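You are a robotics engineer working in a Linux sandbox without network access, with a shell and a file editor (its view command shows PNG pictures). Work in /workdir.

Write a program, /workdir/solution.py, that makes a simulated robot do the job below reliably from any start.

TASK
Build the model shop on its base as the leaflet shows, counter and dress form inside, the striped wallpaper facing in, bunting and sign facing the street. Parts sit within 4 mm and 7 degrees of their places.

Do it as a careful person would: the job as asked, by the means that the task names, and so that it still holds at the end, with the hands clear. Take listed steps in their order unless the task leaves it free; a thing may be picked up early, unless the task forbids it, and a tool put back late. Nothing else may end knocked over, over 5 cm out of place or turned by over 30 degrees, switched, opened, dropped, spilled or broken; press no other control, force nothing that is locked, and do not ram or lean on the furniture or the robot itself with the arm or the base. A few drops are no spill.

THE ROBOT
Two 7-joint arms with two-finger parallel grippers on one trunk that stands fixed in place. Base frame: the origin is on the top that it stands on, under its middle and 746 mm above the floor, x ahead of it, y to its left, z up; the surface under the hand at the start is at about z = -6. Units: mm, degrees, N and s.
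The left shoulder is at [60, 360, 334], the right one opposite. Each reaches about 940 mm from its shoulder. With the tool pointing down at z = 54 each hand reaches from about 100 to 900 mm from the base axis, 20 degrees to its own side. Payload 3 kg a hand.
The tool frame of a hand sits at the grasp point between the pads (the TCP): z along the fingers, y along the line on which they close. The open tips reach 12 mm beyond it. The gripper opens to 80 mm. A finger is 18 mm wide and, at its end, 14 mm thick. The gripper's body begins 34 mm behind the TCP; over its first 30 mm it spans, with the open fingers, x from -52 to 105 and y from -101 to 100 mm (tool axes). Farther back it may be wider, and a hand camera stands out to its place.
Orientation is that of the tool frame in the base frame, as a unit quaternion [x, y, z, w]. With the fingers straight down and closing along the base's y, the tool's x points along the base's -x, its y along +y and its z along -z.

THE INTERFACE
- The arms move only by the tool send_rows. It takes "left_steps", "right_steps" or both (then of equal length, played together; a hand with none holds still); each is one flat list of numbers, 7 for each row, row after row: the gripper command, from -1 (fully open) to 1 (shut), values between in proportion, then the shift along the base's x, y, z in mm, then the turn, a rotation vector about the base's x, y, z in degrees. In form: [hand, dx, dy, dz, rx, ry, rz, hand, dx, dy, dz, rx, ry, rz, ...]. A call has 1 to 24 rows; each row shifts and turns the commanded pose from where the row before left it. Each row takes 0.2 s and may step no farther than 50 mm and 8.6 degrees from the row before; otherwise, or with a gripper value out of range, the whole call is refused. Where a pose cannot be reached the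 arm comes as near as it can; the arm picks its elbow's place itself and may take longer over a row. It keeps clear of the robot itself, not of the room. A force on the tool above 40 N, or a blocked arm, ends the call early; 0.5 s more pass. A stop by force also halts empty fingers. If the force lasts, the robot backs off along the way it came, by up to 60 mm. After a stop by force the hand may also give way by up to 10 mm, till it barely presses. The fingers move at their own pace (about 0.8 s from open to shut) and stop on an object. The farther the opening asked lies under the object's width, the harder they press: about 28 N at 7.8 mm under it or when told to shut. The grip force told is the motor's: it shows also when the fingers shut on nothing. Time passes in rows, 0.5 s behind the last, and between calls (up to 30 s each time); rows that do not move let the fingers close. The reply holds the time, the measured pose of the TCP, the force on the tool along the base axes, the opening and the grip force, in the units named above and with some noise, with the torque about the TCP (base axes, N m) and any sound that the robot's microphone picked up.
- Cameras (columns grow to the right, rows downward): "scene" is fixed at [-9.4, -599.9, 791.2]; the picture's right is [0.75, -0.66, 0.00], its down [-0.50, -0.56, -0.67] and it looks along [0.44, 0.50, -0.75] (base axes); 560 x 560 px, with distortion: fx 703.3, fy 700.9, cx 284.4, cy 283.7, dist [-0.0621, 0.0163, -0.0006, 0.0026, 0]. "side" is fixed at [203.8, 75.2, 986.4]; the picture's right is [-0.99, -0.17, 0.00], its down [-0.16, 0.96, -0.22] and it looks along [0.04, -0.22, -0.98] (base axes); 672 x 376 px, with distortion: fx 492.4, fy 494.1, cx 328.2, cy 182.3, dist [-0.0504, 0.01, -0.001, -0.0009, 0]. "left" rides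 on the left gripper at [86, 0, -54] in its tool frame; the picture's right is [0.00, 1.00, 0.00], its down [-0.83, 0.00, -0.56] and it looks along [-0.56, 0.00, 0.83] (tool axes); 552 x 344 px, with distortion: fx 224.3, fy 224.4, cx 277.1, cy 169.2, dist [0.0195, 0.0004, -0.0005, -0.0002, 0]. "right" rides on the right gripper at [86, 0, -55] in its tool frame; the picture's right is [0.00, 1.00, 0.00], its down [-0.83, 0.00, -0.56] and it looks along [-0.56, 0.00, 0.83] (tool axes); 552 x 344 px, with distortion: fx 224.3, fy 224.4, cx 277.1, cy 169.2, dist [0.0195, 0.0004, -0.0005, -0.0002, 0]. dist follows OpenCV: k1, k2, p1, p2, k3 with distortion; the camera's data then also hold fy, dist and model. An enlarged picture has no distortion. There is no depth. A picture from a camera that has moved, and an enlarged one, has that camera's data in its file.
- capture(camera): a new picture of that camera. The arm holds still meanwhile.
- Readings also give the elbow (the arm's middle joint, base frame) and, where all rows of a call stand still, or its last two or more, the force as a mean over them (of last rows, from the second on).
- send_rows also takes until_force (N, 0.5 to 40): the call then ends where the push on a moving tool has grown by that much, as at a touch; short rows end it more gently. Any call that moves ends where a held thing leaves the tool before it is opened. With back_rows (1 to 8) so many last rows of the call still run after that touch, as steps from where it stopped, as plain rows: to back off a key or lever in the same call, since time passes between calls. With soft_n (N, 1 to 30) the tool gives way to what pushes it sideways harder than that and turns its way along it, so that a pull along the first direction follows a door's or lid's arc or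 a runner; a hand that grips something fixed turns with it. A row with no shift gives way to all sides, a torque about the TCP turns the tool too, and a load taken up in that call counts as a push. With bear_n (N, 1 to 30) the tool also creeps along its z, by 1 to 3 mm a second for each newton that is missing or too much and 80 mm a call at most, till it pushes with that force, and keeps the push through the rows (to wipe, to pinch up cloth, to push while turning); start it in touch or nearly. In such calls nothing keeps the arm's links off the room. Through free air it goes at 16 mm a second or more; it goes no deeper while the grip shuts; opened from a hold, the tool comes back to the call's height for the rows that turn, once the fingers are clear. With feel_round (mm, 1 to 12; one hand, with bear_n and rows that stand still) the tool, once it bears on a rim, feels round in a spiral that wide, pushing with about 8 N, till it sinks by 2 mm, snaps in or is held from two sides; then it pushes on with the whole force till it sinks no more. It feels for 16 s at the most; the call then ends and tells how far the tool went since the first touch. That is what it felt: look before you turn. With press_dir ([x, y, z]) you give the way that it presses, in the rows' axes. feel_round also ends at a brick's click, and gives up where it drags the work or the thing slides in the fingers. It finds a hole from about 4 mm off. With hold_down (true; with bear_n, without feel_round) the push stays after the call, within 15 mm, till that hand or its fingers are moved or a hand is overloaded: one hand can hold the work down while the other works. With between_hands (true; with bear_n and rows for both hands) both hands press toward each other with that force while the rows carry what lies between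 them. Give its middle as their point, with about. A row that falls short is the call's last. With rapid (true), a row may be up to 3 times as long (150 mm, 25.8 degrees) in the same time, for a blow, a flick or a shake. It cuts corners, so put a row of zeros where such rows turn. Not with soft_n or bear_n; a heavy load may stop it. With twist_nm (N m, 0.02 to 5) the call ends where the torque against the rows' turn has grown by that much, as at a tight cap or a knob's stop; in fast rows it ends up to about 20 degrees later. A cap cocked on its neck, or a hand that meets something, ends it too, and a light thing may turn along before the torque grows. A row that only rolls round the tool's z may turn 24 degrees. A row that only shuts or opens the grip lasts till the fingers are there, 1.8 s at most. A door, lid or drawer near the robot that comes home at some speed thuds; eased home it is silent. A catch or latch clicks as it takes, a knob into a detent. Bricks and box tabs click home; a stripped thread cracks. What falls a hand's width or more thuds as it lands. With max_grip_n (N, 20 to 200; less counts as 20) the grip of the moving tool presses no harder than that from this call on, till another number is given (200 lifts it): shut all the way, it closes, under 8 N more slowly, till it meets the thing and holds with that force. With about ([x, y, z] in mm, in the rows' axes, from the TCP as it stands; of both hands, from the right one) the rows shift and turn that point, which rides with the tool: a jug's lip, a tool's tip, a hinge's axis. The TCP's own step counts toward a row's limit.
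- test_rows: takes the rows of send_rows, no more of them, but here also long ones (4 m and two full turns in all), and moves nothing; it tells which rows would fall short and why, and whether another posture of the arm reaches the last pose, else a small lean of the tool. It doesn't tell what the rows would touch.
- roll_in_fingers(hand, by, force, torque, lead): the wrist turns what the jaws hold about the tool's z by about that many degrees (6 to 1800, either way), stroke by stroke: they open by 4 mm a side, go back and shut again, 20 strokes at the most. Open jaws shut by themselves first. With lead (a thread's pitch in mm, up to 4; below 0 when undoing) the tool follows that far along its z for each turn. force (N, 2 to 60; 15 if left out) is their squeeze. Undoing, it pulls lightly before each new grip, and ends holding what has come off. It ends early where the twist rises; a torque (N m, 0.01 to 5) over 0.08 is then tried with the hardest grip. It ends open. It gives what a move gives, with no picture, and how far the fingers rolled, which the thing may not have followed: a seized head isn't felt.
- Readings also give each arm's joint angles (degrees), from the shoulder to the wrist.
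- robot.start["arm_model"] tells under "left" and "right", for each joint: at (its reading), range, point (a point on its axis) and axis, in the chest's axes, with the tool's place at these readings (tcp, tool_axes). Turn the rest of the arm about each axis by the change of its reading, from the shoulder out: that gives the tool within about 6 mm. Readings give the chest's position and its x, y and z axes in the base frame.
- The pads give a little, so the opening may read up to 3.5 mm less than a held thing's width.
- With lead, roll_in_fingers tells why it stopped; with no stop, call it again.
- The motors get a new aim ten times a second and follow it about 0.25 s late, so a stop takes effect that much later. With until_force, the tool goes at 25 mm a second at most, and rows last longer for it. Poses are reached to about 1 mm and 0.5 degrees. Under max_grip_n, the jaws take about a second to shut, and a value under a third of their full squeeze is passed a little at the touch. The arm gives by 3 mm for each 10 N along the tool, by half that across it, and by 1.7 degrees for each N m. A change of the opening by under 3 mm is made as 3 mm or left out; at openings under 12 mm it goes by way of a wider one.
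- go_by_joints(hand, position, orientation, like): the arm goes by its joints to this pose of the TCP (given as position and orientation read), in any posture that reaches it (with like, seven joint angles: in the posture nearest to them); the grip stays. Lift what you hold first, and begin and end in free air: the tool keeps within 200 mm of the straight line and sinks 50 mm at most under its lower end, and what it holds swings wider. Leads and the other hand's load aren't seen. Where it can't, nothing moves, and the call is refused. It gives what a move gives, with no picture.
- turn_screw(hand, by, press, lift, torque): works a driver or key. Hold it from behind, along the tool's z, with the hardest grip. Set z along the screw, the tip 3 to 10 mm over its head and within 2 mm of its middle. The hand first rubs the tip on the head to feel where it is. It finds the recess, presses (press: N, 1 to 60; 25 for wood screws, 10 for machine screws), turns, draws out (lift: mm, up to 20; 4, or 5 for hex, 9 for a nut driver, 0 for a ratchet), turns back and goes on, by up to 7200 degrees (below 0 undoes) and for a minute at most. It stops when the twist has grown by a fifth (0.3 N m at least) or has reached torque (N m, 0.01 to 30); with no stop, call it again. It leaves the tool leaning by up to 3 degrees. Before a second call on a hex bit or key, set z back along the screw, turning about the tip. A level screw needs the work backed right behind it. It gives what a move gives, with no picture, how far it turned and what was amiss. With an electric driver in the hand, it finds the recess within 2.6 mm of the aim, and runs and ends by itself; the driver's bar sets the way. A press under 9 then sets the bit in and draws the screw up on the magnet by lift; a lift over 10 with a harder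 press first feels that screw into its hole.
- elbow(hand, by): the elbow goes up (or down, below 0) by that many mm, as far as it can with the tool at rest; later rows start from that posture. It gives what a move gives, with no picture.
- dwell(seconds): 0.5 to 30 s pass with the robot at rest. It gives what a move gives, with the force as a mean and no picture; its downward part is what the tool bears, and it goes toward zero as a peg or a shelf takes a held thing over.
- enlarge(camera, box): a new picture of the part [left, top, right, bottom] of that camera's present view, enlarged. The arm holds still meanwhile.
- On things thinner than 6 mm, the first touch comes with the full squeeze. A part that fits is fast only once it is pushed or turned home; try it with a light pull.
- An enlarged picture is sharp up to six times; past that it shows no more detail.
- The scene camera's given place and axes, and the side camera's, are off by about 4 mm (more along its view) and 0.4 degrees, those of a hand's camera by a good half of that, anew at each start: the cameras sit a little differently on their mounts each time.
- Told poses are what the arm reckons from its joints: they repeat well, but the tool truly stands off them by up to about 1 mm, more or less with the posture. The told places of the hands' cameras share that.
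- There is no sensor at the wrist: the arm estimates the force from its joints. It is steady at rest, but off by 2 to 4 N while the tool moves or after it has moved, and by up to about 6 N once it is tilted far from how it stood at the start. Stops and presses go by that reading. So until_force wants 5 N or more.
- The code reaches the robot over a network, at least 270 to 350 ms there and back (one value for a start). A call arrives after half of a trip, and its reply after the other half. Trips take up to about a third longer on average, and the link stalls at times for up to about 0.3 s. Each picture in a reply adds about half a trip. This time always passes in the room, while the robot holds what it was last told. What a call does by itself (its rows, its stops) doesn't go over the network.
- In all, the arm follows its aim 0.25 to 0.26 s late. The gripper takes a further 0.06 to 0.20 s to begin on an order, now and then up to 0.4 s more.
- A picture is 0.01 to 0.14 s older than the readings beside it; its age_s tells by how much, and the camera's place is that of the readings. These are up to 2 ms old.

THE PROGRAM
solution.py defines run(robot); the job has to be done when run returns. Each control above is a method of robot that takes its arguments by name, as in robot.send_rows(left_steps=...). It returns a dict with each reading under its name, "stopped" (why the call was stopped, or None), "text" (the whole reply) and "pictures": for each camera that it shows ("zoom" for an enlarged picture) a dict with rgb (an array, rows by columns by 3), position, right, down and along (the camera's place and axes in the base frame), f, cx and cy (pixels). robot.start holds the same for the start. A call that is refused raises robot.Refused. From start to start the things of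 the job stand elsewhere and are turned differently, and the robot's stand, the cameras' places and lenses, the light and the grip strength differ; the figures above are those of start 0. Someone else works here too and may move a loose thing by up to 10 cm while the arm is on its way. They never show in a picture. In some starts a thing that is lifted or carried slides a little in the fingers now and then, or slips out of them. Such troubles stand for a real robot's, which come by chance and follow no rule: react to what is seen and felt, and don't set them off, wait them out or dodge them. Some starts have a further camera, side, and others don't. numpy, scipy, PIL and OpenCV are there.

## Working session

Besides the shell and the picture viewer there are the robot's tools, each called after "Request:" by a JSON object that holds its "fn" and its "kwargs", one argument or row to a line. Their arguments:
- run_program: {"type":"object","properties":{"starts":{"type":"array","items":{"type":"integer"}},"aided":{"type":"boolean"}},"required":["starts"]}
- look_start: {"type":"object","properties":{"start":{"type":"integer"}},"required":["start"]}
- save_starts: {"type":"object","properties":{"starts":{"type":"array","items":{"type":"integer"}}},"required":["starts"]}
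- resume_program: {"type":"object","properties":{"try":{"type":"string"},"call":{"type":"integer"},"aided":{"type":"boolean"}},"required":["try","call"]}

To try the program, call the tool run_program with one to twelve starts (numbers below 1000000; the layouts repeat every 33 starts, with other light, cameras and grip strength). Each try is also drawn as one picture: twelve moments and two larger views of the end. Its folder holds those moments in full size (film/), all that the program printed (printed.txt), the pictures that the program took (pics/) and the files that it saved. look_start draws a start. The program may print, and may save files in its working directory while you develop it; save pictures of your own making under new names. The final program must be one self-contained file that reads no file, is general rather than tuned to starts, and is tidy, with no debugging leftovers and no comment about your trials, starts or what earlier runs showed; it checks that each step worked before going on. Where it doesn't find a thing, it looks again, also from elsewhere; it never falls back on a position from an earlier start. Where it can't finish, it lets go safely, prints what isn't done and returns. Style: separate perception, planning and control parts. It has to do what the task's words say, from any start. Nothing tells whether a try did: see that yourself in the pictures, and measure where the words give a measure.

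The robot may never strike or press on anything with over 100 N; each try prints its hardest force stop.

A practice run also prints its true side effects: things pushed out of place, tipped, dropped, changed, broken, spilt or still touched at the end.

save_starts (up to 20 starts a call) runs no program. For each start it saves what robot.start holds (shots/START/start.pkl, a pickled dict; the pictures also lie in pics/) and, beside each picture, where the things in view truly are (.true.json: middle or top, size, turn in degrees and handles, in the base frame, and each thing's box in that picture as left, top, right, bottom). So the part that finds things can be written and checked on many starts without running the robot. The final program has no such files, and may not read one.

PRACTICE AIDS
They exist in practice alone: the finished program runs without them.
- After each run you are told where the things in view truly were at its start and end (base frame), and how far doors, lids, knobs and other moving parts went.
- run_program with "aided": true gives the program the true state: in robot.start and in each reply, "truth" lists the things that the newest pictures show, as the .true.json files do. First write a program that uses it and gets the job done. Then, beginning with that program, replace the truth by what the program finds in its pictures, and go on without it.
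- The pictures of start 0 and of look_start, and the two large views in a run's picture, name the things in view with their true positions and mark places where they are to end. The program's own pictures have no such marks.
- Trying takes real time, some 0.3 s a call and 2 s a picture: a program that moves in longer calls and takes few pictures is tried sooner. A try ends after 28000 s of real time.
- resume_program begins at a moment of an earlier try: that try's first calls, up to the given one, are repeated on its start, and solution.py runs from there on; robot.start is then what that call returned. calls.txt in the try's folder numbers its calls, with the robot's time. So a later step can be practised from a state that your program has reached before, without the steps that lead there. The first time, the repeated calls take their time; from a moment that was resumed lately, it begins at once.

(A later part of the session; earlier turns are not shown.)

```bash
cd /workdir && cat dev/src/00_head.py dev/src/10_kit.py dev/src/20_world.py dev/src/30_picture.py
```

```text
"""Builds the model shop on its base, step by step as the leaflet shows.

Sections: geometry, the kit, perception, planning, control, the job.
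Lengths are in mm, angles in degrees, poses are 4 x 4 matrices.
"""
import itertools
from dataclasses import dataclass
from functools import cache, cached_property

import cv2
import numpy as np
from scipy import ndimage
from scipy.spatial.transform import Rotation

# =============================================================================
# Geometry
# =============================================================================

UP = np.array([0.0, 0.0, 1.0])


def pose(x=0.0, y=0.0, z=0.0, rx=0.0, ry=0.0, rz=0.0):
    """Pose from a shift and a rotation vector."""
    T = np.eye(4)
    T[:3, :3] = cv2.Rodrigues(np.radians([rx, ry, rz]))[0]
    T[:3, 3] = x, y, z
    return T


def inverse(T):
    out = np.eye(4)
    out[:3, :3] = T[:3, :3].T
    out[:3, 3] = -T[:3, :3].T @ T[:3, 3]
    return out


def apply(T, points):
    return np.asarray(points, float) @ T[:3, :3].T + T[:3, 3]


def shifted(T, by):
    out = T.copy()
    out[:3, 3] += by
    return out


def turn_between(A, B):
    """Rotation vector, in the outer frame, that turns pose A into pose B."""
    return Rotation.from_matrix(B[:3, :3] @ A[:3, :3].T).as_rotvec(degrees=True)


def yaw_of(T):
    return np.degrees(np.arctan2(T[1, 0], T[0, 0]))


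def angle_between(a, b):
    return np.degrees(np.arccos(np.clip(unit(a) @ unit(b), -1, 1)))


def norm(v):
    return np.linalg.norm(v, axis=-1)


def unit(v):
    v = np.asarray(v, float)
    return v / np.maximum(norm(v), 1e-9)[..., None]


def dot(a, b):
    return np.einsum("...i,...i->...", a, b)


def wrap(angle, period=360.0):
    return (angle + period / 2) % period - period / 2

@dataclass
class Boxes:
    """Blocks, given by the poses of their middles and their half sizes."""
    poses: np.ndarray
    halves: np.ndarray

    @staticmethod
    def spanning(*spans):
        """Blocks from (x0, x1, y0, y1, z0, z1)."""
        ends = np.reshape(spans, (-1, 3, 2)).astype(float)
        poses = np.tile(np.eye(4), (len(ends), 1, 1))
        poses[:, :3, 3] = ends.mean(2)
        return Boxes(poses, np.ptp(ends, axis=2) / 2)

    def __add__(self, other):
        return Boxes(np.concatenate([self.poses, other.poses]), np.concatenate([self.halves, other.halves]))

    def moved(self, T):
        return Boxes(T @ self.poses, self.halves)

    def local(self, points):
        """Points in the frame of each block: (..., block, 3)."""
        turns, middles = self.poses[:, :3, :3], self.poses[:, :3, 3]
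        return np.tensordot(points, turns, (-1, 1)) - np.einsum("bi,bij->bj", middles, turns)

    def distances(self, points):
        return norm(np.maximum(np.abs(self.local(points)) - self.halves, 0))

    def gaps(self, poses, halves):
        """Least distance from these blocks to each of the given ones; below 0 where they overlap."""
        bound = self.distances(poses[:, :3, 3]) - norm(halves)[:, None]
        theirs, mine = np.nonzero(bound < 40)
        back = self.poses[mine, :3, :3].transpose(0, 2, 1)
        turn = back @ poses[theirs, :3, :3]
        offset = dot(back, (poses[theirs, :3, 3] - self.poses[mine, :3, 3])[:, None])
        own, other = np.broadcast_to(np.eye(3), turn.shape), turn.transpose(0, 2, 1)
        crossed = np.cross(own[:, :, None], other[:, None] + 1e-6).reshape(-1, 9, 3)
        axes = unit(np.concatenate([own, other, crossed], 1))
        apart = (np.abs(dot(axes, offset[:, None])) - dot(np.abs(axes), self.halves[mine, None])
                 - dot(np.abs(axes @ turn), halves[theirs, None]))
        bound[theirs, mine] = np.maximum(bound[theirs, mine], apart.max(1))
        return bound.min(1, initial=1e3)

    def hide(self, eye, points, pad=0.0):
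        """Which of the points these blocks, grown by pad, hide from the eye."""
        start, ends, halves = self.local(eye), self.local(points), self.halves + pad
        with np.errstate(divide="ignore", invalid="ignore"):
            a, b = (-halves - start) / (ends - start), (halves - start) / (ends - start)
        enter, leave = np.minimum(a, b).max(-1), np.maximum(a, b).min(-1)
        return ((enter < leave) & (enter < 1) & (enter > 0)).any(-1)


# =============================================================================
# The kit, at its nominal size
# =============================================================================

TAB = 8.5
HOLE_DEPTH = 9.0
WALL_HEIGHT = 70.0
BASE_HEIGHT = 14.0
RACK_HEIGHT = 14.0


class Shape:
    """A solid of stacked rings: circles (radius, z) or rectangles (half length, half width, z).

    holes are the dark rectangles (x, y, length, width) in its top.
    """

    def __init__(self, profile, holes=()):
        self.round = len(profile[0]) == 2
        if self.round:
            angles = np.radians(np.arange(0, 360, 15))
            ring = np.c_[np.cos(angles), np.sin(angles)]
            profile = [(r, r, z) for r, z in profile]
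        else:
            ring = np.array([(1, 1), (-1, 1), (-1, -1), (1, -1)])
        self.profile, self.holes = np.array(profile, float), holes
        self.rings = np.array([np.c_[ring * (hx, hy), np.full(len(ring), z)] for hx, hy, z in profile])
        self.bottom, self.top = self.profile[[0, -1], 2]
        self.half = self.profile[:, :2].max(0)


def panel(length, tab_length, height=WALL_HEIGHT):
    tab, half = tab_length / 2, length / 2
    return Shape([(tab, 1.8, 0), (tab, 1.8, TAB), (half, 2, TAB), (half, 2, TAB + height)])


BASE = Shape([(95, 58, -BASE_HEIGHT), (95, 58, 0)], holes=[
    (0, 47, 136, 4), (-73, 22, 4, 30), (73, 22, 4, 30), (-48, -3, 40, 4), (28, -3, 80, 4),
    (-30, 26, 30, 16), (28, 20, 14, 14), (-78, -36, 14, 14), (-18, -36, 14, 14), (78, -38, 14, 14)])
RACK = Shape([(82.5, 105, -RACK_HEIGHT), (82.5, 105, 0)])
ROOF = Shape([(68, 21, 0), (71, 23, 5), (79, 29, 5), (79, 29, 18)], holes=[(-12, -16, 50, 4), (54, 10, 13, 13)])
COUNTER = Shape([(14, 7, 0), (14.9, 7.9, 1), (14.9, 7.9, 27.5), (17, 9, 28.5), (17, 9, 31.5)])
CHIMNEY = Shape([(6, 6, 0), (6.9, 6.9, 1), (6.9, 6.9, 28.5), (8, 8, 29), (8, 8, 32.5)])
STAND = Shape([(5.9, 0), (6.9, 1), (6.9, 18), (2.2, 21), (2.2, 41.5), (1, 43.5)])
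FORM = Shape([(9.5, 0), (6.5, 13), (9.5, 25), (3, 29), (3, 33)])
POT = Shape([(5.9, 0), (6.9, 1), (6.9, 10), (9.4, 24), (8, 24.5), (8, 28.5), (3, 31.5)])
LAMP = Shape([(5.9, 0), (6.9, 1), (6.9, 20.5), (2.6, 26.5), (2.6, 65), (4.9, 65), (7.1, 79), (8.3, 79), (0.6, 85.5)])


@dataclass(eq=False)
class Thing:
    """A thing on the table; its frame lies at its foot, that of a board in its top."""
    name: str
    shape: Shape
    pose: np.ndarray = None
    scale: float = 1.0

    def at(self, x=0.0, y=0.0, z=0.0, yaw=0.0):
        """Pose of a place that is given in this thing's nominal measures."""
        return self.pose @ pose(*np.multiply((x, y, z), self.scale), rz=yaw)

    def box(self):
        (hx, hy), shape = self.shape.half, self.shape
        return Boxes.spanning(self.scale * np.array([-hx, hx, -hy, hy, shape.bottom, shape.top]))


@dataclass(eq=False)
class Part(Thing):
    """A part of the shop.

    seat: x, y and z of its foot on the thing named in support.
    turns: the turns about its upright at which it is seated rightly.
    holds: (x, z, closing direction, width) of the places where the pads may take it.
    racked: x and y of its place in the rack.
    """
    support: str = "base"
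    seat: tuple = ()
    turns: tuple = (0,)
    holds: tuple = ()
    racked: tuple = None
    placed: bool = False


def kit_parts():
    """The parts in the order of the leaflet's steps."""
    def wall(name, shape, x, y, turn, racked, support="base", z=0.0, offsets=(0,)):
        holds = [(offset, shape.top - 8, 90, 4) for offset in offsets]
        return Part(name, shape, support=support, seat=(x, y, z - TAB), turns=(turn,), holds=holds, racked=racked)

    def turned(name, shape, seat, height, width, support="base", racked=None):
        return Part(name, shape, support=support, seat=seat, turns=tuple(range(0, 360, 15)), racked=racked,
                    holds=[(0, height, direction, width) for direction in range(0, 180, 15)])

    return [
        turned("stand", STAND, (28, 20, -HOLE_DEPTH), 24, 14),
        Part("counter", COUNTER, seat=(-30, 26, -HOLE_DEPTH), turns=(0, 180), holds=[(0, 28, 90, 18), (0, 28, 0, 34)]),
        turned("dress form", FORM, (0, 0, 20), 24, 19, support="stand"),
        wall("long wall", panel(150, 136), 0, 47, 0, (0, 90), offsets=(0, -25, 25)),
        wall("left wall", panel(44, 30), -73, 22, -90, (-45, -45)),
        wall("right wall", panel(44, 30), 73, 22, 90, (45, 0)),
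        wall("window", panel(94, 80), 28, -3, 0, (0, 45), offsets=(0, -20, 20)),
        wall("gate", panel(54, 40), -48, -3, 0, (-40, 0)),
        Part("roof", ROOF, seat=(0, 22, WALL_HEIGHT - 5), holds=[(x, 18, 90, 58) for x in (0, -20, 20)]),
        Part("chimney", CHIMNEY, support="roof", seat=(54, 10, ROOF.top - HOLE_DEPTH), turns=(0, 90, 180, 270),
             holds=[(0, 29, 0, 16), (0, 29, 90, 16)]),
        wall("sign", panel(64, 50, 24), -12, -16, 0, (-35, -90), support="roof", z=ROOF.top),
        turned("lamp", LAMP, (78, -38, -HOLE_DEPTH), 76, 17, racked=(45, -90)),
        turned("left pot", POT, (-78, -36, -HOLE_DEPTH), 26, 19),
        turned("middle pot", POT, (-18, -36, -HOLE_DEPTH), 26, 19),
    ]


CARD_LEAN = 31.0


def backdrop(bands):
    """The leaflets, which lean back from their feet at (x, from y, to y), and the walls beyond."""
    boxes = Boxes.spanning((800, 900, -1500, 1500, -50, 1500), (150, 900, 500, 900, -50, 1500))
    for x, low, high in bands:
        boxes += Boxes.spanning((0, 200, low, high, -50, 315)).moved(pose(x, ry=CARD_LEAN))
    return boxes


class World:
    """What is known of the table and of the things on it."""

    def __init__(self):
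        self.table = 0.0
        self.backdrop = backdrop([(470, -1500, 1500)])
        self.base, self.rack = Thing("base", BASE), Thing("rack", RACK)
        self.parts = kit_parts()
        self.things = {thing.name: thing for thing in [self.base, self.rack, *self.parts]}

    def set_scale(self, scale):
        for thing in self.things.values():
            thing.scale = scale

    def seat(self, part):
        """Where the part belongs, before its turn."""
        return self.things[part.support].at(*part.seat)

    def floor(self):
        """What the finger tips may come close to: the table and the boards."""
        boxes = Boxes.spanning((-1000, 1000, -1500, 1500, self.table - 100, self.table))
        for board in (self.base, self.rack):
            if board.pose is not None:
                boxes += board.box().moved(board.pose)
        return boxes

    def clutter(self, without=()):
        boxes = self.backdrop
        for part in self.parts:
            if part.pose is not None and part not in without:
                boxes += part.box().moved(part.pose)
        return boxes


# =============================================================================
# Perception: pictures
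# =============================================================================

class Picture:
    """A picture of a hand's camera. mount is the camera's error on the hand, which calibration fills in."""

    def __init__(self, data, hand, tool, opening, mount):
        self.hand, self.tool, self.opening, self.mount = hand, tool, opening, mount
        self.rgb = np.asarray(data["rgb"], np.uint8)
        self.focal, self.centre = data["f"], np.array([data["cx"], data["cy"]])
        self.size = np.array(self.rgb.shape[1::-1])
        self.told = np.eye(4)
        self.told[:3, :3] = Rotation.from_matrix(np.c_[data["right"], data["down"], data["along"]]).as_matrix()
        self.told[:3, 3] = data["position"]

    @property
    def camera(self):
        return self.told @ pose(*self.mount)

    @cached_property
    def light(self):
        """Linear in the light that fell, so that blurred edges lie where they should."""
        return (self.rgb.astype(np.float32) / 255) ** 2.2

    def pixels(self, seen):
        """Pixels of points that are given in the camera's frame."""
        return self.centre + self.focal * seen[..., :2] / np.maximum(seen[..., 2:], 1.0)

    def project(self, points):
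        return self.pixels(apply(inverse(self.camera), points))

    def inside(self, pixels, border=0.0):
        return ((pixels > border) & (pixels < self.size - 1 - border)).all(-1)

    def on_level(self, pixels, z):
        """Where the rays through these pixels meet the level z."""
        camera = self.camera
        flat = (np.asarray(pixels, float) - self.centre) / self.focal
        rays = np.concatenate([flat, np.ones_like(flat[..., :1])], -1) @ camera[:3, :3].T
        return camera[:3, 3] + rays * (z - camera[2, 3]) / np.minimum(rays[..., 2:], -1e-3)

    def sample(self, image, pixels):
        rows = pixels.reshape(-1, pixels.shape[-2], 2).astype(np.float32)
        values = cv2.remap(image, rows[..., 0], rows[..., 1], cv2.INTER_LINEAR, borderMode=cv2.BORDER_REPLICATE)
        return values.reshape(pixels.shape[:-1] + image.shape[2:])
```

```bash
cd /workdir && cat dev/src/32_edges.py dev/src/40_kin.py dev/src/45_space.py
```

```text
# =============================================================================
# Perception: fitting the kit's shapes to the edges in pictures
# =============================================================================

HOLE_PLAY = 0.2


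@dataclass
class Edges:
    """Points on a shape's edges. faces are the two normals there; dark points into a hole."""
    points: np.ndarray
    along: np.ndarray
    faces: np.ndarray
    dark: np.ndarray

    def __getitem__(self, chosen):
        return Edges(self.points[chosen], self.along[chosen], self.faces[chosen], self.dark[chosen])

    def __len__(self):
        return len(self.points)


def side_faces(shape):
    low, high = shape.rings[:-1], shape.rings[1:]
    return unit(np.cross(np.roll(low, -1, 1) - low, high - low))


@cache
def edges_of(shape):
    rings, sides = shape.rings, side_faces(shape)
    cap = np.tile(UP, (1, rings.shape[1], 1))
    faces = np.concatenate([-cap, sides, cap])
    none = np.zeros(3)
    lines = [(*line, none) for group in ((rings, np.roll(rings, -1, 1), faces[:-1], faces[1:]),
                                         (rings[:-1], rings[1:], sides, np.roll(sides, 1, 1)))
             for line in zip(*(part.reshape(-1, 3) for part in group))]
    for x, y, length, width in shape.holes:
        corners = (x, y, shape.top) + np.array([(1, 1, 0), (-1, 1, 0), (-1, -1, 0), (1, -1, 0)]) * (
            length / 2 + HOLE_PLAY, width / 2 + HOLE_PLAY, 0)
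        lines += [(a, b, UP, UP, np.cross(UP, unit(b - a))) for a, b in zip(corners, np.roll(corners, -1, 0))]
    samples = []
    for a, b, first, second, dark in lines:
        length = norm(b - a)
        count = int(np.ceil(length / 2 if length < 4 else np.sqrt(length) * 1.5))
        samples += [(a + (b - a) * (k + 1) / (count + 1), unit(b - a), (first, second), dark) for k in range(count)]
    return Edges(*map(np.array, zip(*samples)))


def hides_itself(shape, eye, points):
    """Which points on the shape it hides from the eye, both in its own frame."""
    hidden = np.zeros(len(points), bool)
    starts = points + 0.4 * unit(eye - points)
    for low, high, sides in zip(shape.rings[:-1], shape.rings[1:], side_faces(shape)):
        if high[0, 2] > low[0, 2]:
            normals = np.vstack([sides, -UP, UP])
            outside = starts @ normals.T - np.r_[dot(sides, low), -low[0, 2], high[0, 2]] + 0.1
            closing = (starts - eye) @ normals.T
            with np.errstate(divide="ignore", invalid="ignore"):
                crossing = outside / closing
            enter = np.where(closing > 0, crossing, 0).max(1)
            hidden |= np.maximum(enter, 0) < np.where(closing < 0, crossing, 1).min(1)
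    return hidden


def visible_edges(thing, picture, blockers=None):
    """The outline, the creases and the holes of a thing that a picture shows."""
    edges, eye = edges_of(thing.shape), picture.camera[:3, 3]
    own_eye = apply(inverse(thing.pose), eye) / thing.scale
    facing = dot(edges.faces, unit(own_eye - edges.points)[:, None])
    sharp = (dot(edges.faces[:, 0], edges.faces[:, 1]) < 0.6) | edges.dark.any(1)
    edges = edges[(facing.max(1) > 0) & ((facing.min(1) <= 0) | sharp & (facing.min(1) > 0.1))]
    points = apply(thing.pose, edges.points * thing.scale)
    seen = picture.inside(picture.project(points), 4) & ((points - eye) @ picture.camera[:3, 2] > 20)
    seen[seen] = ~hides_itself(thing.shape, own_eye, edges.points[seen])
    seen[seen] = ~finger_outline(picture.opening).moved(picture.tool).hide(eye, points[seen])
    if blockers is not None:
        seen[seen] = ~blockers.hide(eye, points[seen], 0.8)
    return edges[seen]


def finger_outline(opening):
    """The fingers as they stand in their own camera's view."""
    inner = opening / 2
    return Boxes.spanning(*[(-half, half, side * (inner + near), side * (inner + far), z0, z1) for side in (-1, 1)
                            for half, near, far, z0, z1 in ((10, 0.3, 15.5, -7.5, 13), (11.5, 8, 22, -19, -7),
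                                                            (12, 13, 28, -40, -19))])


def normals_in_picture(thing, picture, edges):
    """Pixels of the edges, unit normals there (into the hole, at a hole's rim), and pixels for each mm."""
    def pixels(points):
        return picture.project(apply(thing.pose, points * thing.scale))

    at = pixels(edges.points)
    normals = unit(pixels(edges.points + edges.along) - at)[:, ::-1] * (1, -1)
    normals *= np.where(dot(pixels(edges.points + edges.dark) - at, normals) < 0, -1, 1)[:, None]
    depth = (apply(thing.pose, edges.points * thing.scale) - picture.camera[:3, 3]) @ picture.camera[:3, 2]
    return at, normals, picture.focal / depth


def edge_profiles(picture, pixels, normals, dark, reach):
    """Offsets across the edges, in pixels, and how strong an edge there is at each."""
    offsets = np.arange(-np.ceil(reach) - 2, np.ceil(reach) + 2.1, 0.5)
    lines = pixels[:, None] + offsets[:, None] * normals[:, None]
    sideways = (normals[:, ::-1] * (1, -1))[:, None]
    light = np.mean([picture.sample(picture.light, lines + k * sideways) for k in (-3, -1.5, 0, 1.5, 3)], 0)
    slope = ndimage.gaussian_filter1d(light, 2.0, axis=1, order=1) / (light.mean(1, keepdims=True) + 0.02) * 5
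    strength = np.where(dark[:, None], np.maximum(-slope.mean(-1), 0), norm(slope) / np.sqrt(3))
    return offsets, strength


def match_edges(thing, picture, edges, reach):
    """Look up to reach mm across each edge for it: pixels found, normals, weights, and pixels for each mm."""
    pixels, normals, density = normals_in_picture(thing, picture, edges)
    span = np.maximum(reach * density, 2.5)
    offsets, strength = edge_profiles(picture, pixels, normals, edges.dark.any(1), span.max())
    before, here, after = strength[:, :-2], strength[:, 1:-1], strength[:, 2:]
    away = offsets[1:-1] / span[:, None]
    merit = np.sqrt(here) * np.exp(-away ** 2) * ((here >= before) & (here > after) & (np.abs(away) <= 1))
    pick = np.arange(len(edges)), merit.argmax(1)
    before, here, after = before[pick], here[pick], after[pick]
    offset = offsets[1:-1][pick[1]] + 0.25 * (before - after) / np.minimum(before - 2 * here + after, -1e-6)
    weights = np.clip((here - 0.04) / 0.16, 0, 1) * (merit[pick] > 0)
    return pixels + np.clip(offset, -span, span)[:, None] * normals, normals, weights, density


@dataclass
class Fit:
    values: np.ndarray
    share: float
    count: int
    doubt: np.ndarray


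def fit_edges(views, place, sigmas, reaches=(2.0, 1.2, 0.7, 0.5)):
    """Find the values that lay things' edges on those of the pictures.

    views: (thing, picture, blockers); place(values) sets poses, scales or mounts; sigmas: how well the
    values, which begin at 0, are known before. share tells how much of the edges was met.
    """
    values, sigmas = np.zeros(len(sigmas)), np.asarray(sigmas, float)
    for reach in reaches:
        place(values)
        matches = []
        for thing, picture, blockers in views:
            edges = visible_edges(thing, picture, blockers)
            if len(edges):
                matches.append((thing, picture, edges.points, *match_edges(thing, picture, edges, reach)))
        if not matches:
            return Fit(values, 0.0, 0, sigmas)
        found = np.concatenate([match[5] for match in matches])
        noise = np.concatenate([np.hypot(0.12 * reach + 0.05, 0.4 / match[6]) for match in matches])

        def misses(trial):
            place(trial)
            return np.concatenate([
                dot(picture.project(apply(thing.pose, points * thing.scale)) - pixels, normals) / density
                for thing, picture, points, pixels, normals, _, density in matches]) / noise

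        miss = misses(values)
        slopes = np.array([misses(values + step) - miss for step in np.diag(sigmas) * 1e-3]).T * 1e3
        change = np.zeros(len(values))
        for _ in range(6):
            weighted = slopes.T * found / (1 + ((miss + slopes @ change) / 2) ** 2) ** 2 / 3
            information = weighted @ slopes + np.eye(len(values))
            change = -np.linalg.solve(information, weighted @ miss + values / sigmas)
        values = values + change * sigmas
    met = found * (np.abs(misses(values)) < 2.5)
    return Fit(values, met.mean(), len(met), np.sqrt(np.diag(np.linalg.inv(information))) * sigmas)


def fit_pose(thing, pictures, sigmas, blockers=None, frame=None, **options):
    """Refine a thing's pose. sigmas: x, y, z, rx, ry, rz in the frame (else its own), and perhaps its scale."""
    start, scale = thing.pose, thing.scale
    frame = start if frame is None else frame

    def place(values):
        thing.pose = frame @ pose(*values[:6]) @ inverse(frame) @ start
        thing.scale = scale * (1 + values[6:].sum())

    return fit_edges([(thing, picture, blockers) for picture in pictures], place,
                     np.maximum(sigmas, 1e-4), **options)



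# =============================================================================
# Planning: the arms
# =============================================================================

MIRROR = np.diag([1.0, -1.0, 1.0, 1.0])
LINKS = [(0, 334, 0), (0, 0, -90), (0, 316, 90), (82.5, 0, 90), (-82.5, 384, -90), (0, 0, 90), (88, 0, 90)]
FLANGE_TO_TCP = pose(z=207, rz=180)
PEDESTAL = np.array([60.0, -360.0, 0.0])
JOINT_SIGN = np.array([1, 1, 1, -1, 1, -1, 1])
JOINT_ZERO = np.array([0, 0, 0, 0, 0, 180, 0])
JOINT_LOW = np.array([-164, -99, -164, 6, -164, -33, -209])
JOINT_HIGH = np.array([164, 99, 164, 174, 164, 179, 119])

# Balls (x, y, z, radius) that cover each link; 8 is the hand, in the tool frame.
LINK_BALLS = {
    0: [(0, 0, 30, 72), (0, 0, 105, 60), (-80, 0, 45, 78)],
    1: [(0, -75, 0, 55), (0, -30, 0, 58), (0, 0, -120, 60), (0, 0, -170, 57), (0, -25, -65, 58)],
    2: [(0, 0, 30, 58), (0, 0, 75, 55), (0, -120, 0, 60), (0, -170, 0, 58), (0, -65, 25, 58)],
    3: [(0, 0, -60, 55), (0, 0, -100, 58), (82, 60, 0, 52), (82, 20, 0, 54), (40, 30, -35, 55)],
    4: [(0, 0, 20, 54), (0, 0, 60, 52), (-82, 95, 0, 58), (-82, 60, 0, 55), (-40, 35, 30, 55)],
    5: [(0, 35, 0, 50), (0, 80, 0, 48), (0, 0, -220, 56), (0, 35, -175, 46), (0, 70, -135, 34),
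        (0, 85, -95, 34), (0, 90, -50, 38)],
    6: [(0, 0, 5, 48), (45, 10, 0, 48), (88, 35, 0, 46), (88, -10, 0, 46)],
    8: [(0, 0, -130, 46), (0, -55, -122, 30), (0, 55, -122, 30), (86, 0, -56, 24), (55, 0, -75, 12),
        (-36, 0, -67, 24), (0, 0, -8, 14)] + [(0, y, z, 25) for y in (-77, -38, 0, 38, 77) for z in (-55, -80)],
}
BALL_LINK = np.array([link for link, balls in LINK_BALLS.items() for _ in balls])
BALL_PLACE = np.array([[*ball[:3], 1] for balls in LINK_BALLS.values() for ball in balls], float)
BALL_RADIUS = np.array([ball[3] for balls in LINK_BALLS.values() for ball in balls], float)
# The post between the arms: its foot, its bracket and the mast that leans back.
POST_BALLS = np.array([(0, 0, 15, 60), (25, 0, 95, 38), (-30, 0, 95, 38), (-80, 0, 95, 38)]
                      + [(-0.3 * (z - 100), 0, z, 32) for z in range(140, 900, 45)], float)


def link_frames(hand, joints):
    """Frames 0 to 7 and the tool frame, for any array of postures."""
    angles = np.radians(JOINT_SIGN * np.asarray(joints, float) + JOINT_ZERO)
    T = np.broadcast_to(pose(*PEDESTAL), angles.shape[:-1] + (4, 4))
    frames = [T]
    for k, (a, d, twist) in enumerate(LINKS):
        spin = np.zeros(T.shape)
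        spin[..., 0, 0] = spin[..., 1, 1] = np.cos(angles[..., k])
        spin[..., 1, 0] = np.sin(angles[..., k])
        spin[..., 0, 1] = -spin[..., 1, 0]
        spin[..., 2, 2] = spin[..., 3, 3] = 1
        T = T @ (pose(x=a, rx=twist) @ pose(z=d)) @ spin
        frames.append(T)
    frames = np.stack(frames + [T @ FLANGE_TO_TCP], -3)
    return MIRROR @ frames if hand == "left" else frames


def tool_pose(hand, joints):
    T = link_frames(hand, joints)[..., 8, :, :]
    return T @ MIRROR if hand == "left" else T


def arm_balls(hand, joints):
    return dot(link_frames(hand, joints)[..., BALL_LINK, :3, :], BALL_PLACE[:, None, :])


def postures(hand, T, wrist_angles=np.arange(-204.0, 119.0, 6.0)):
    """All postures within the joint limits that put the tool at T, one row each."""
    flange = (MIRROR @ T @ MIRROR if hand == "left" else T) @ inverse(FLANGE_TO_TCP)
    q7, bend, flip = (g.ravel() for g in np.meshgrid(np.radians(wrist_angles), [1, -1], [1, -1]))
    c7, s7 = np.cos(q7)[:, None], np.sin(q7)[:, None]
    x6, y6 = c7 * flange[:3, 0] - s7 * flange[:3, 1], -flange[:3, 2]
    reach = flange[:3, 3] - 88 * x6 - PEDESTAL - 334 * UP
    upper, fore = np.hypot(316, 82.5), np.hypot(384, 82.5)
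    with np.errstate(invalid="ignore", divide="ignore"):
        q4 = (-np.arctan2(82.5, 316) - np.arctan2(82.5, 384)
              - np.arccos((dot(reach, reach) - upper ** 2 - fore ** 2) / (2 * upper * fore)))
        c4, s4 = np.cos(q4)[:, None], np.sin(q4)[:, None]
        across, along = 316 * s4 + 82.5 * c4 - 82.5, 316 * c4 - 82.5 * s4 + 384
        u, v = dot(reach, x6), reach @ y6
        q6 = np.arctan2(u, v) + bend * np.arccos(along[:, 0] / np.hypot(u, v))
        c6, s6 = np.cos(q6)[:, None], np.sin(q6)[:, None]
        z5, x5 = s6 * x6 + c6 * y6, c6 * x6 - s6 * y6
        x4 = (reach - along * z5) / across
        q5 = np.arctan2(-dot(x5, np.cross(x4, z5)), dot(x5, x4))
        z3, x3 = s4 * x4 + c4 * z5, c4 * x4 - s4 * z5
        q1, q2 = np.arctan2(flip * z3[:, 1], flip * z3[:, 0]), flip * np.arccos(np.clip(z3[:, 2], -1, 1))
        x2 = np.stack([np.cos(q2) * np.cos(q1), np.cos(q2) * np.sin(q1), -np.sin(q2)], -1)
        q3 = np.arctan2(np.cos(q1) * x3[:, 1] - np.sin(q1) * x3[:, 0], dot(x3, x2))
        joints = (np.degrees(np.stack([q1, q2, q3, q4, q5, q6, q7], -1)) - JOINT_ZERO) * JOINT_SIGN
        joints[:, 5] = wrap(joints[:, 5] - 73) + 73
        return joints[((joints > JOINT_LOW) & (joints < JOINT_HIGH)).all(1)]

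# =============================================================================
# Planning: free space
# =============================================================================

OTHER = {"left": "right", "right": "left"}
CAMERA_TILT = 34.2
CAMERA_IN_TOOL = np.array([86.0, 0.0, -54.5])
HAND_BODY = (Boxes.spanning((-21, 21, -95, 95, -45, -34), (-21, 21, -102, 102, -112, -45), (-45, 45, -45, 45, -150, -100),
                            (-52, -20, -17, 17, -84, -46), (20, 80, -8, 8, -100, -68))
             + Boxes.spanning((-13, 13, -17, 17, -26, 0)).moved(pose(*CAMERA_IN_TOOL, ry=-CAMERA_TILT) @ pose(x=-1, z=1)))
MOVING_BALLS = (BALL_LINK >= 2) & (BALL_LINK <= 6)
EASY_POSTURE = np.array([0.0, 0.0, 0.0, 120.0, 0.0, 60.0, -45.0])
JOINT_WEIGHT = np.array([1.5, 2.0, 1.2, 1.2, 0.7, 0.7, 0.3])
# Postures in which an arm waits, turned away from the work, while the other one moves.
RESTS = {"left": np.array([[0, -38, 0, 142, 0, 76, -45]], float),
         "right": np.array([[-41, -28, -19, 138, -9, 69, -9], [-79, -25, 0, 137, 0, 68, -35],
                            [0, -45, -50, 136, -33, 79, 12]], float)}


def hand_boxes(opening, spare=0.0):
    """The hand in its tool frame; the fingers also cover the spare opening."""
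    inner, outer = opening / 2, (opening + spare) / 2
    fingers = [(-half, half, side * inner, side * (outer + thick), z0, z1) for side in (-1, 1)
               for half, thick, z0, z1 in ((9.2, 14.5, -7, 12.3), (10.5, 21, -19, -7), (10.5, 27, -35, -19))]
    return Boxes.spanning(*fingers) + HAND_BODY


def tool_frame(heading, lean=0.0):
    """The fingers point down and then lean toward the heading, which is where the camera looks."""
    return pose(rz=heading) @ pose(ry=180 - lean)


def strain(joints):
    """How awkward postures are: far from the easy one, or near the end of a joint's travel."""
    room = np.minimum(joints - JOINT_LOW - (0, 0, 0, 25, 0, 0, 0), JOINT_HIGH - (0, 0, 0, -8, 0, 25, 0) - joints)
    return ((np.maximum(25 - room, 0) / 10) ** 2).sum(-1) + (((joints - EASY_POSTURE) / 100) ** 2) @ JOINT_WEIGHT / 2


def travel(a, b):
    return norm((np.asarray(a) - b) * JOINT_WEIGHT)


def ball_gap(centres, radii, others, other_radii):
    squares = dot(centres, centres)[..., None] + dot(others, others)[..., None, :] - 2 * centres @ others.swapaxes(-1, -2)
    return (np.sqrt(np.maximum(squares, 0)) - radii[:, None] - other_radii).min((-1, -2))


class Space:
    """The free space of one arm while the other stands still."""

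    def __init__(self, hand, obstacles, other_joints, tool):
        self.hand, self.obstacles, self.tool = hand, obstacles, tool
        self.other = arm_balls(OTHER[hand], other_joints)

    def tool_gap(self, T):
        """Distance from the hand and its load to the room, for any array of tool poses."""
        poses = T[..., None, :, :] @ self.tool.poses
        halves = np.broadcast_to(self.tool.halves, poses.shape[:-2] + (3,))
        return self.obstacles.gaps(poses.reshape(-1, 4, 4), halves.reshape(-1, 3)).reshape(poses.shape[:-2]).min(-1)

    def arm_gap(self, joints):
        """Room that postures leave beyond the margins to the robot itself and to the things."""
        balls = arm_balls(self.hand, joints)
        outer, inner = BALL_LINK >= 5, BALL_LINK <= 2
        free, links = balls[..., BALL_LINK >= 2, :], balls[..., MOVING_BALLS, :]
        radii = BALL_RADIUS[BALL_LINK >= 2]
        return np.min([
            ball_gap(balls[..., outer, :], BALL_RADIUS[outer], balls[..., inner, :], BALL_RADIUS[inner]) - 22,
            ball_gap(free, radii, self.other, BALL_RADIUS) - 20,
            ball_gap(free, radii, POST_BALLS[:, :3], POST_BALLS[:, 3]) - 10,
            (self.obstacles.distances(links).min(-1) - BALL_RADIUS[MOVING_BALLS]).min(-1) - 25], 0)

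    def gap(self, joints, margin=25.0):
        T = tool_pose(self.hand, joints)
        loaded = (T[..., None, :, :] @ self.tool.poses[len(HAND_BODY.poses) + 6:])[..., :3, 3]
        gaps = [self.arm_gap(joints), self.tool_gap(T) - margin]
        if loaded.size:
            robot = np.concatenate([self.other, POST_BALLS[:, :3], arm_balls(self.hand, EASY_POSTURE)[BALL_LINK == 0]])
            radii = np.concatenate([BALL_RADIUS, POST_BALLS[:, 3], BALL_RADIUS[BALL_LINK == 0]])
            gaps.append(ball_gap(loaded, 0.7 * norm(self.tool.halves[-1:]), robot, radii))
        return np.min(gaps, 0)

    def best_posture(self, poses, near=None):
        """(cost, posture at the first pose) to run through the poses in straight lines, or None."""
        chain = first = postures(self.hand, poses[0])
        costs = np.zeros(len(first))
        for T in poses:
            if not len(first):
                return None
            options = postures(self.hand, T)
            if not len(options):
                return None
            steps = travel(chain[:, None], options)
            chain = options[steps.argmin(1)]
            costs = np.maximum(costs, strain(chain))
            keep = (steps.min(1) < 75) & (costs < 9)
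            first, chain, costs = first[keep], chain[keep], costs[keep]
            gaps = self.arm_gap(chain)
            costs = np.maximum(costs, strain(chain) + np.maximum(25 - gaps, 0) / 15)
            first, chain, costs = first[gaps > 0], chain[gaps > 0], costs[gaps > 0]
        if not len(first):
            return None
        if near is not None:
            costs = costs + travel(first, near) / 500
        return costs.min(), first[costs.argmin()]

    def route(self, start, goal, seed=0):
        """Postures that lead from start to goal in straight joint moves, or None."""
        least = min(0.0, self.gap(np.array([start, goal])).min() - 1)

        def passes(a, b):
            return self.gap(np.linspace(a, b, int(travel(a, b) / 4) + 2)).min() >= least

        if passes(start, goal):
            return [goal]
        random = np.random.default_rng(seed)
        reached = [[], []]
        for spread in (15, 25, 40, 40, 60, 60):
            vias = start + random.uniform(size=(150, 1)) * (goal - start) + random.normal(0, spread, (150, 7))
            vias = np.clip(vias, JOINT_LOW + 25, JOINT_HIGH - 15)
            vias = vias[(self.gap(vias) > 10) & (tool_pose(self.hand, vias)[:, 0, 3] > -50)]
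            for via in vias[np.argsort(travel(vias, start) + travel(vias, goal))][:25]:
                ends = [passes(start, via), passes(via, goal)]
                if all(ends):
                    return [via, goal]
                if any(ends):
                    reached[ends.index(True)].append(via)
        for a, b in sorted(itertools.product(*reached), key=lambda pair: travel(*pair))[:100]:
            if passes(a, b):
                return [a, b, goal]
        return None
```

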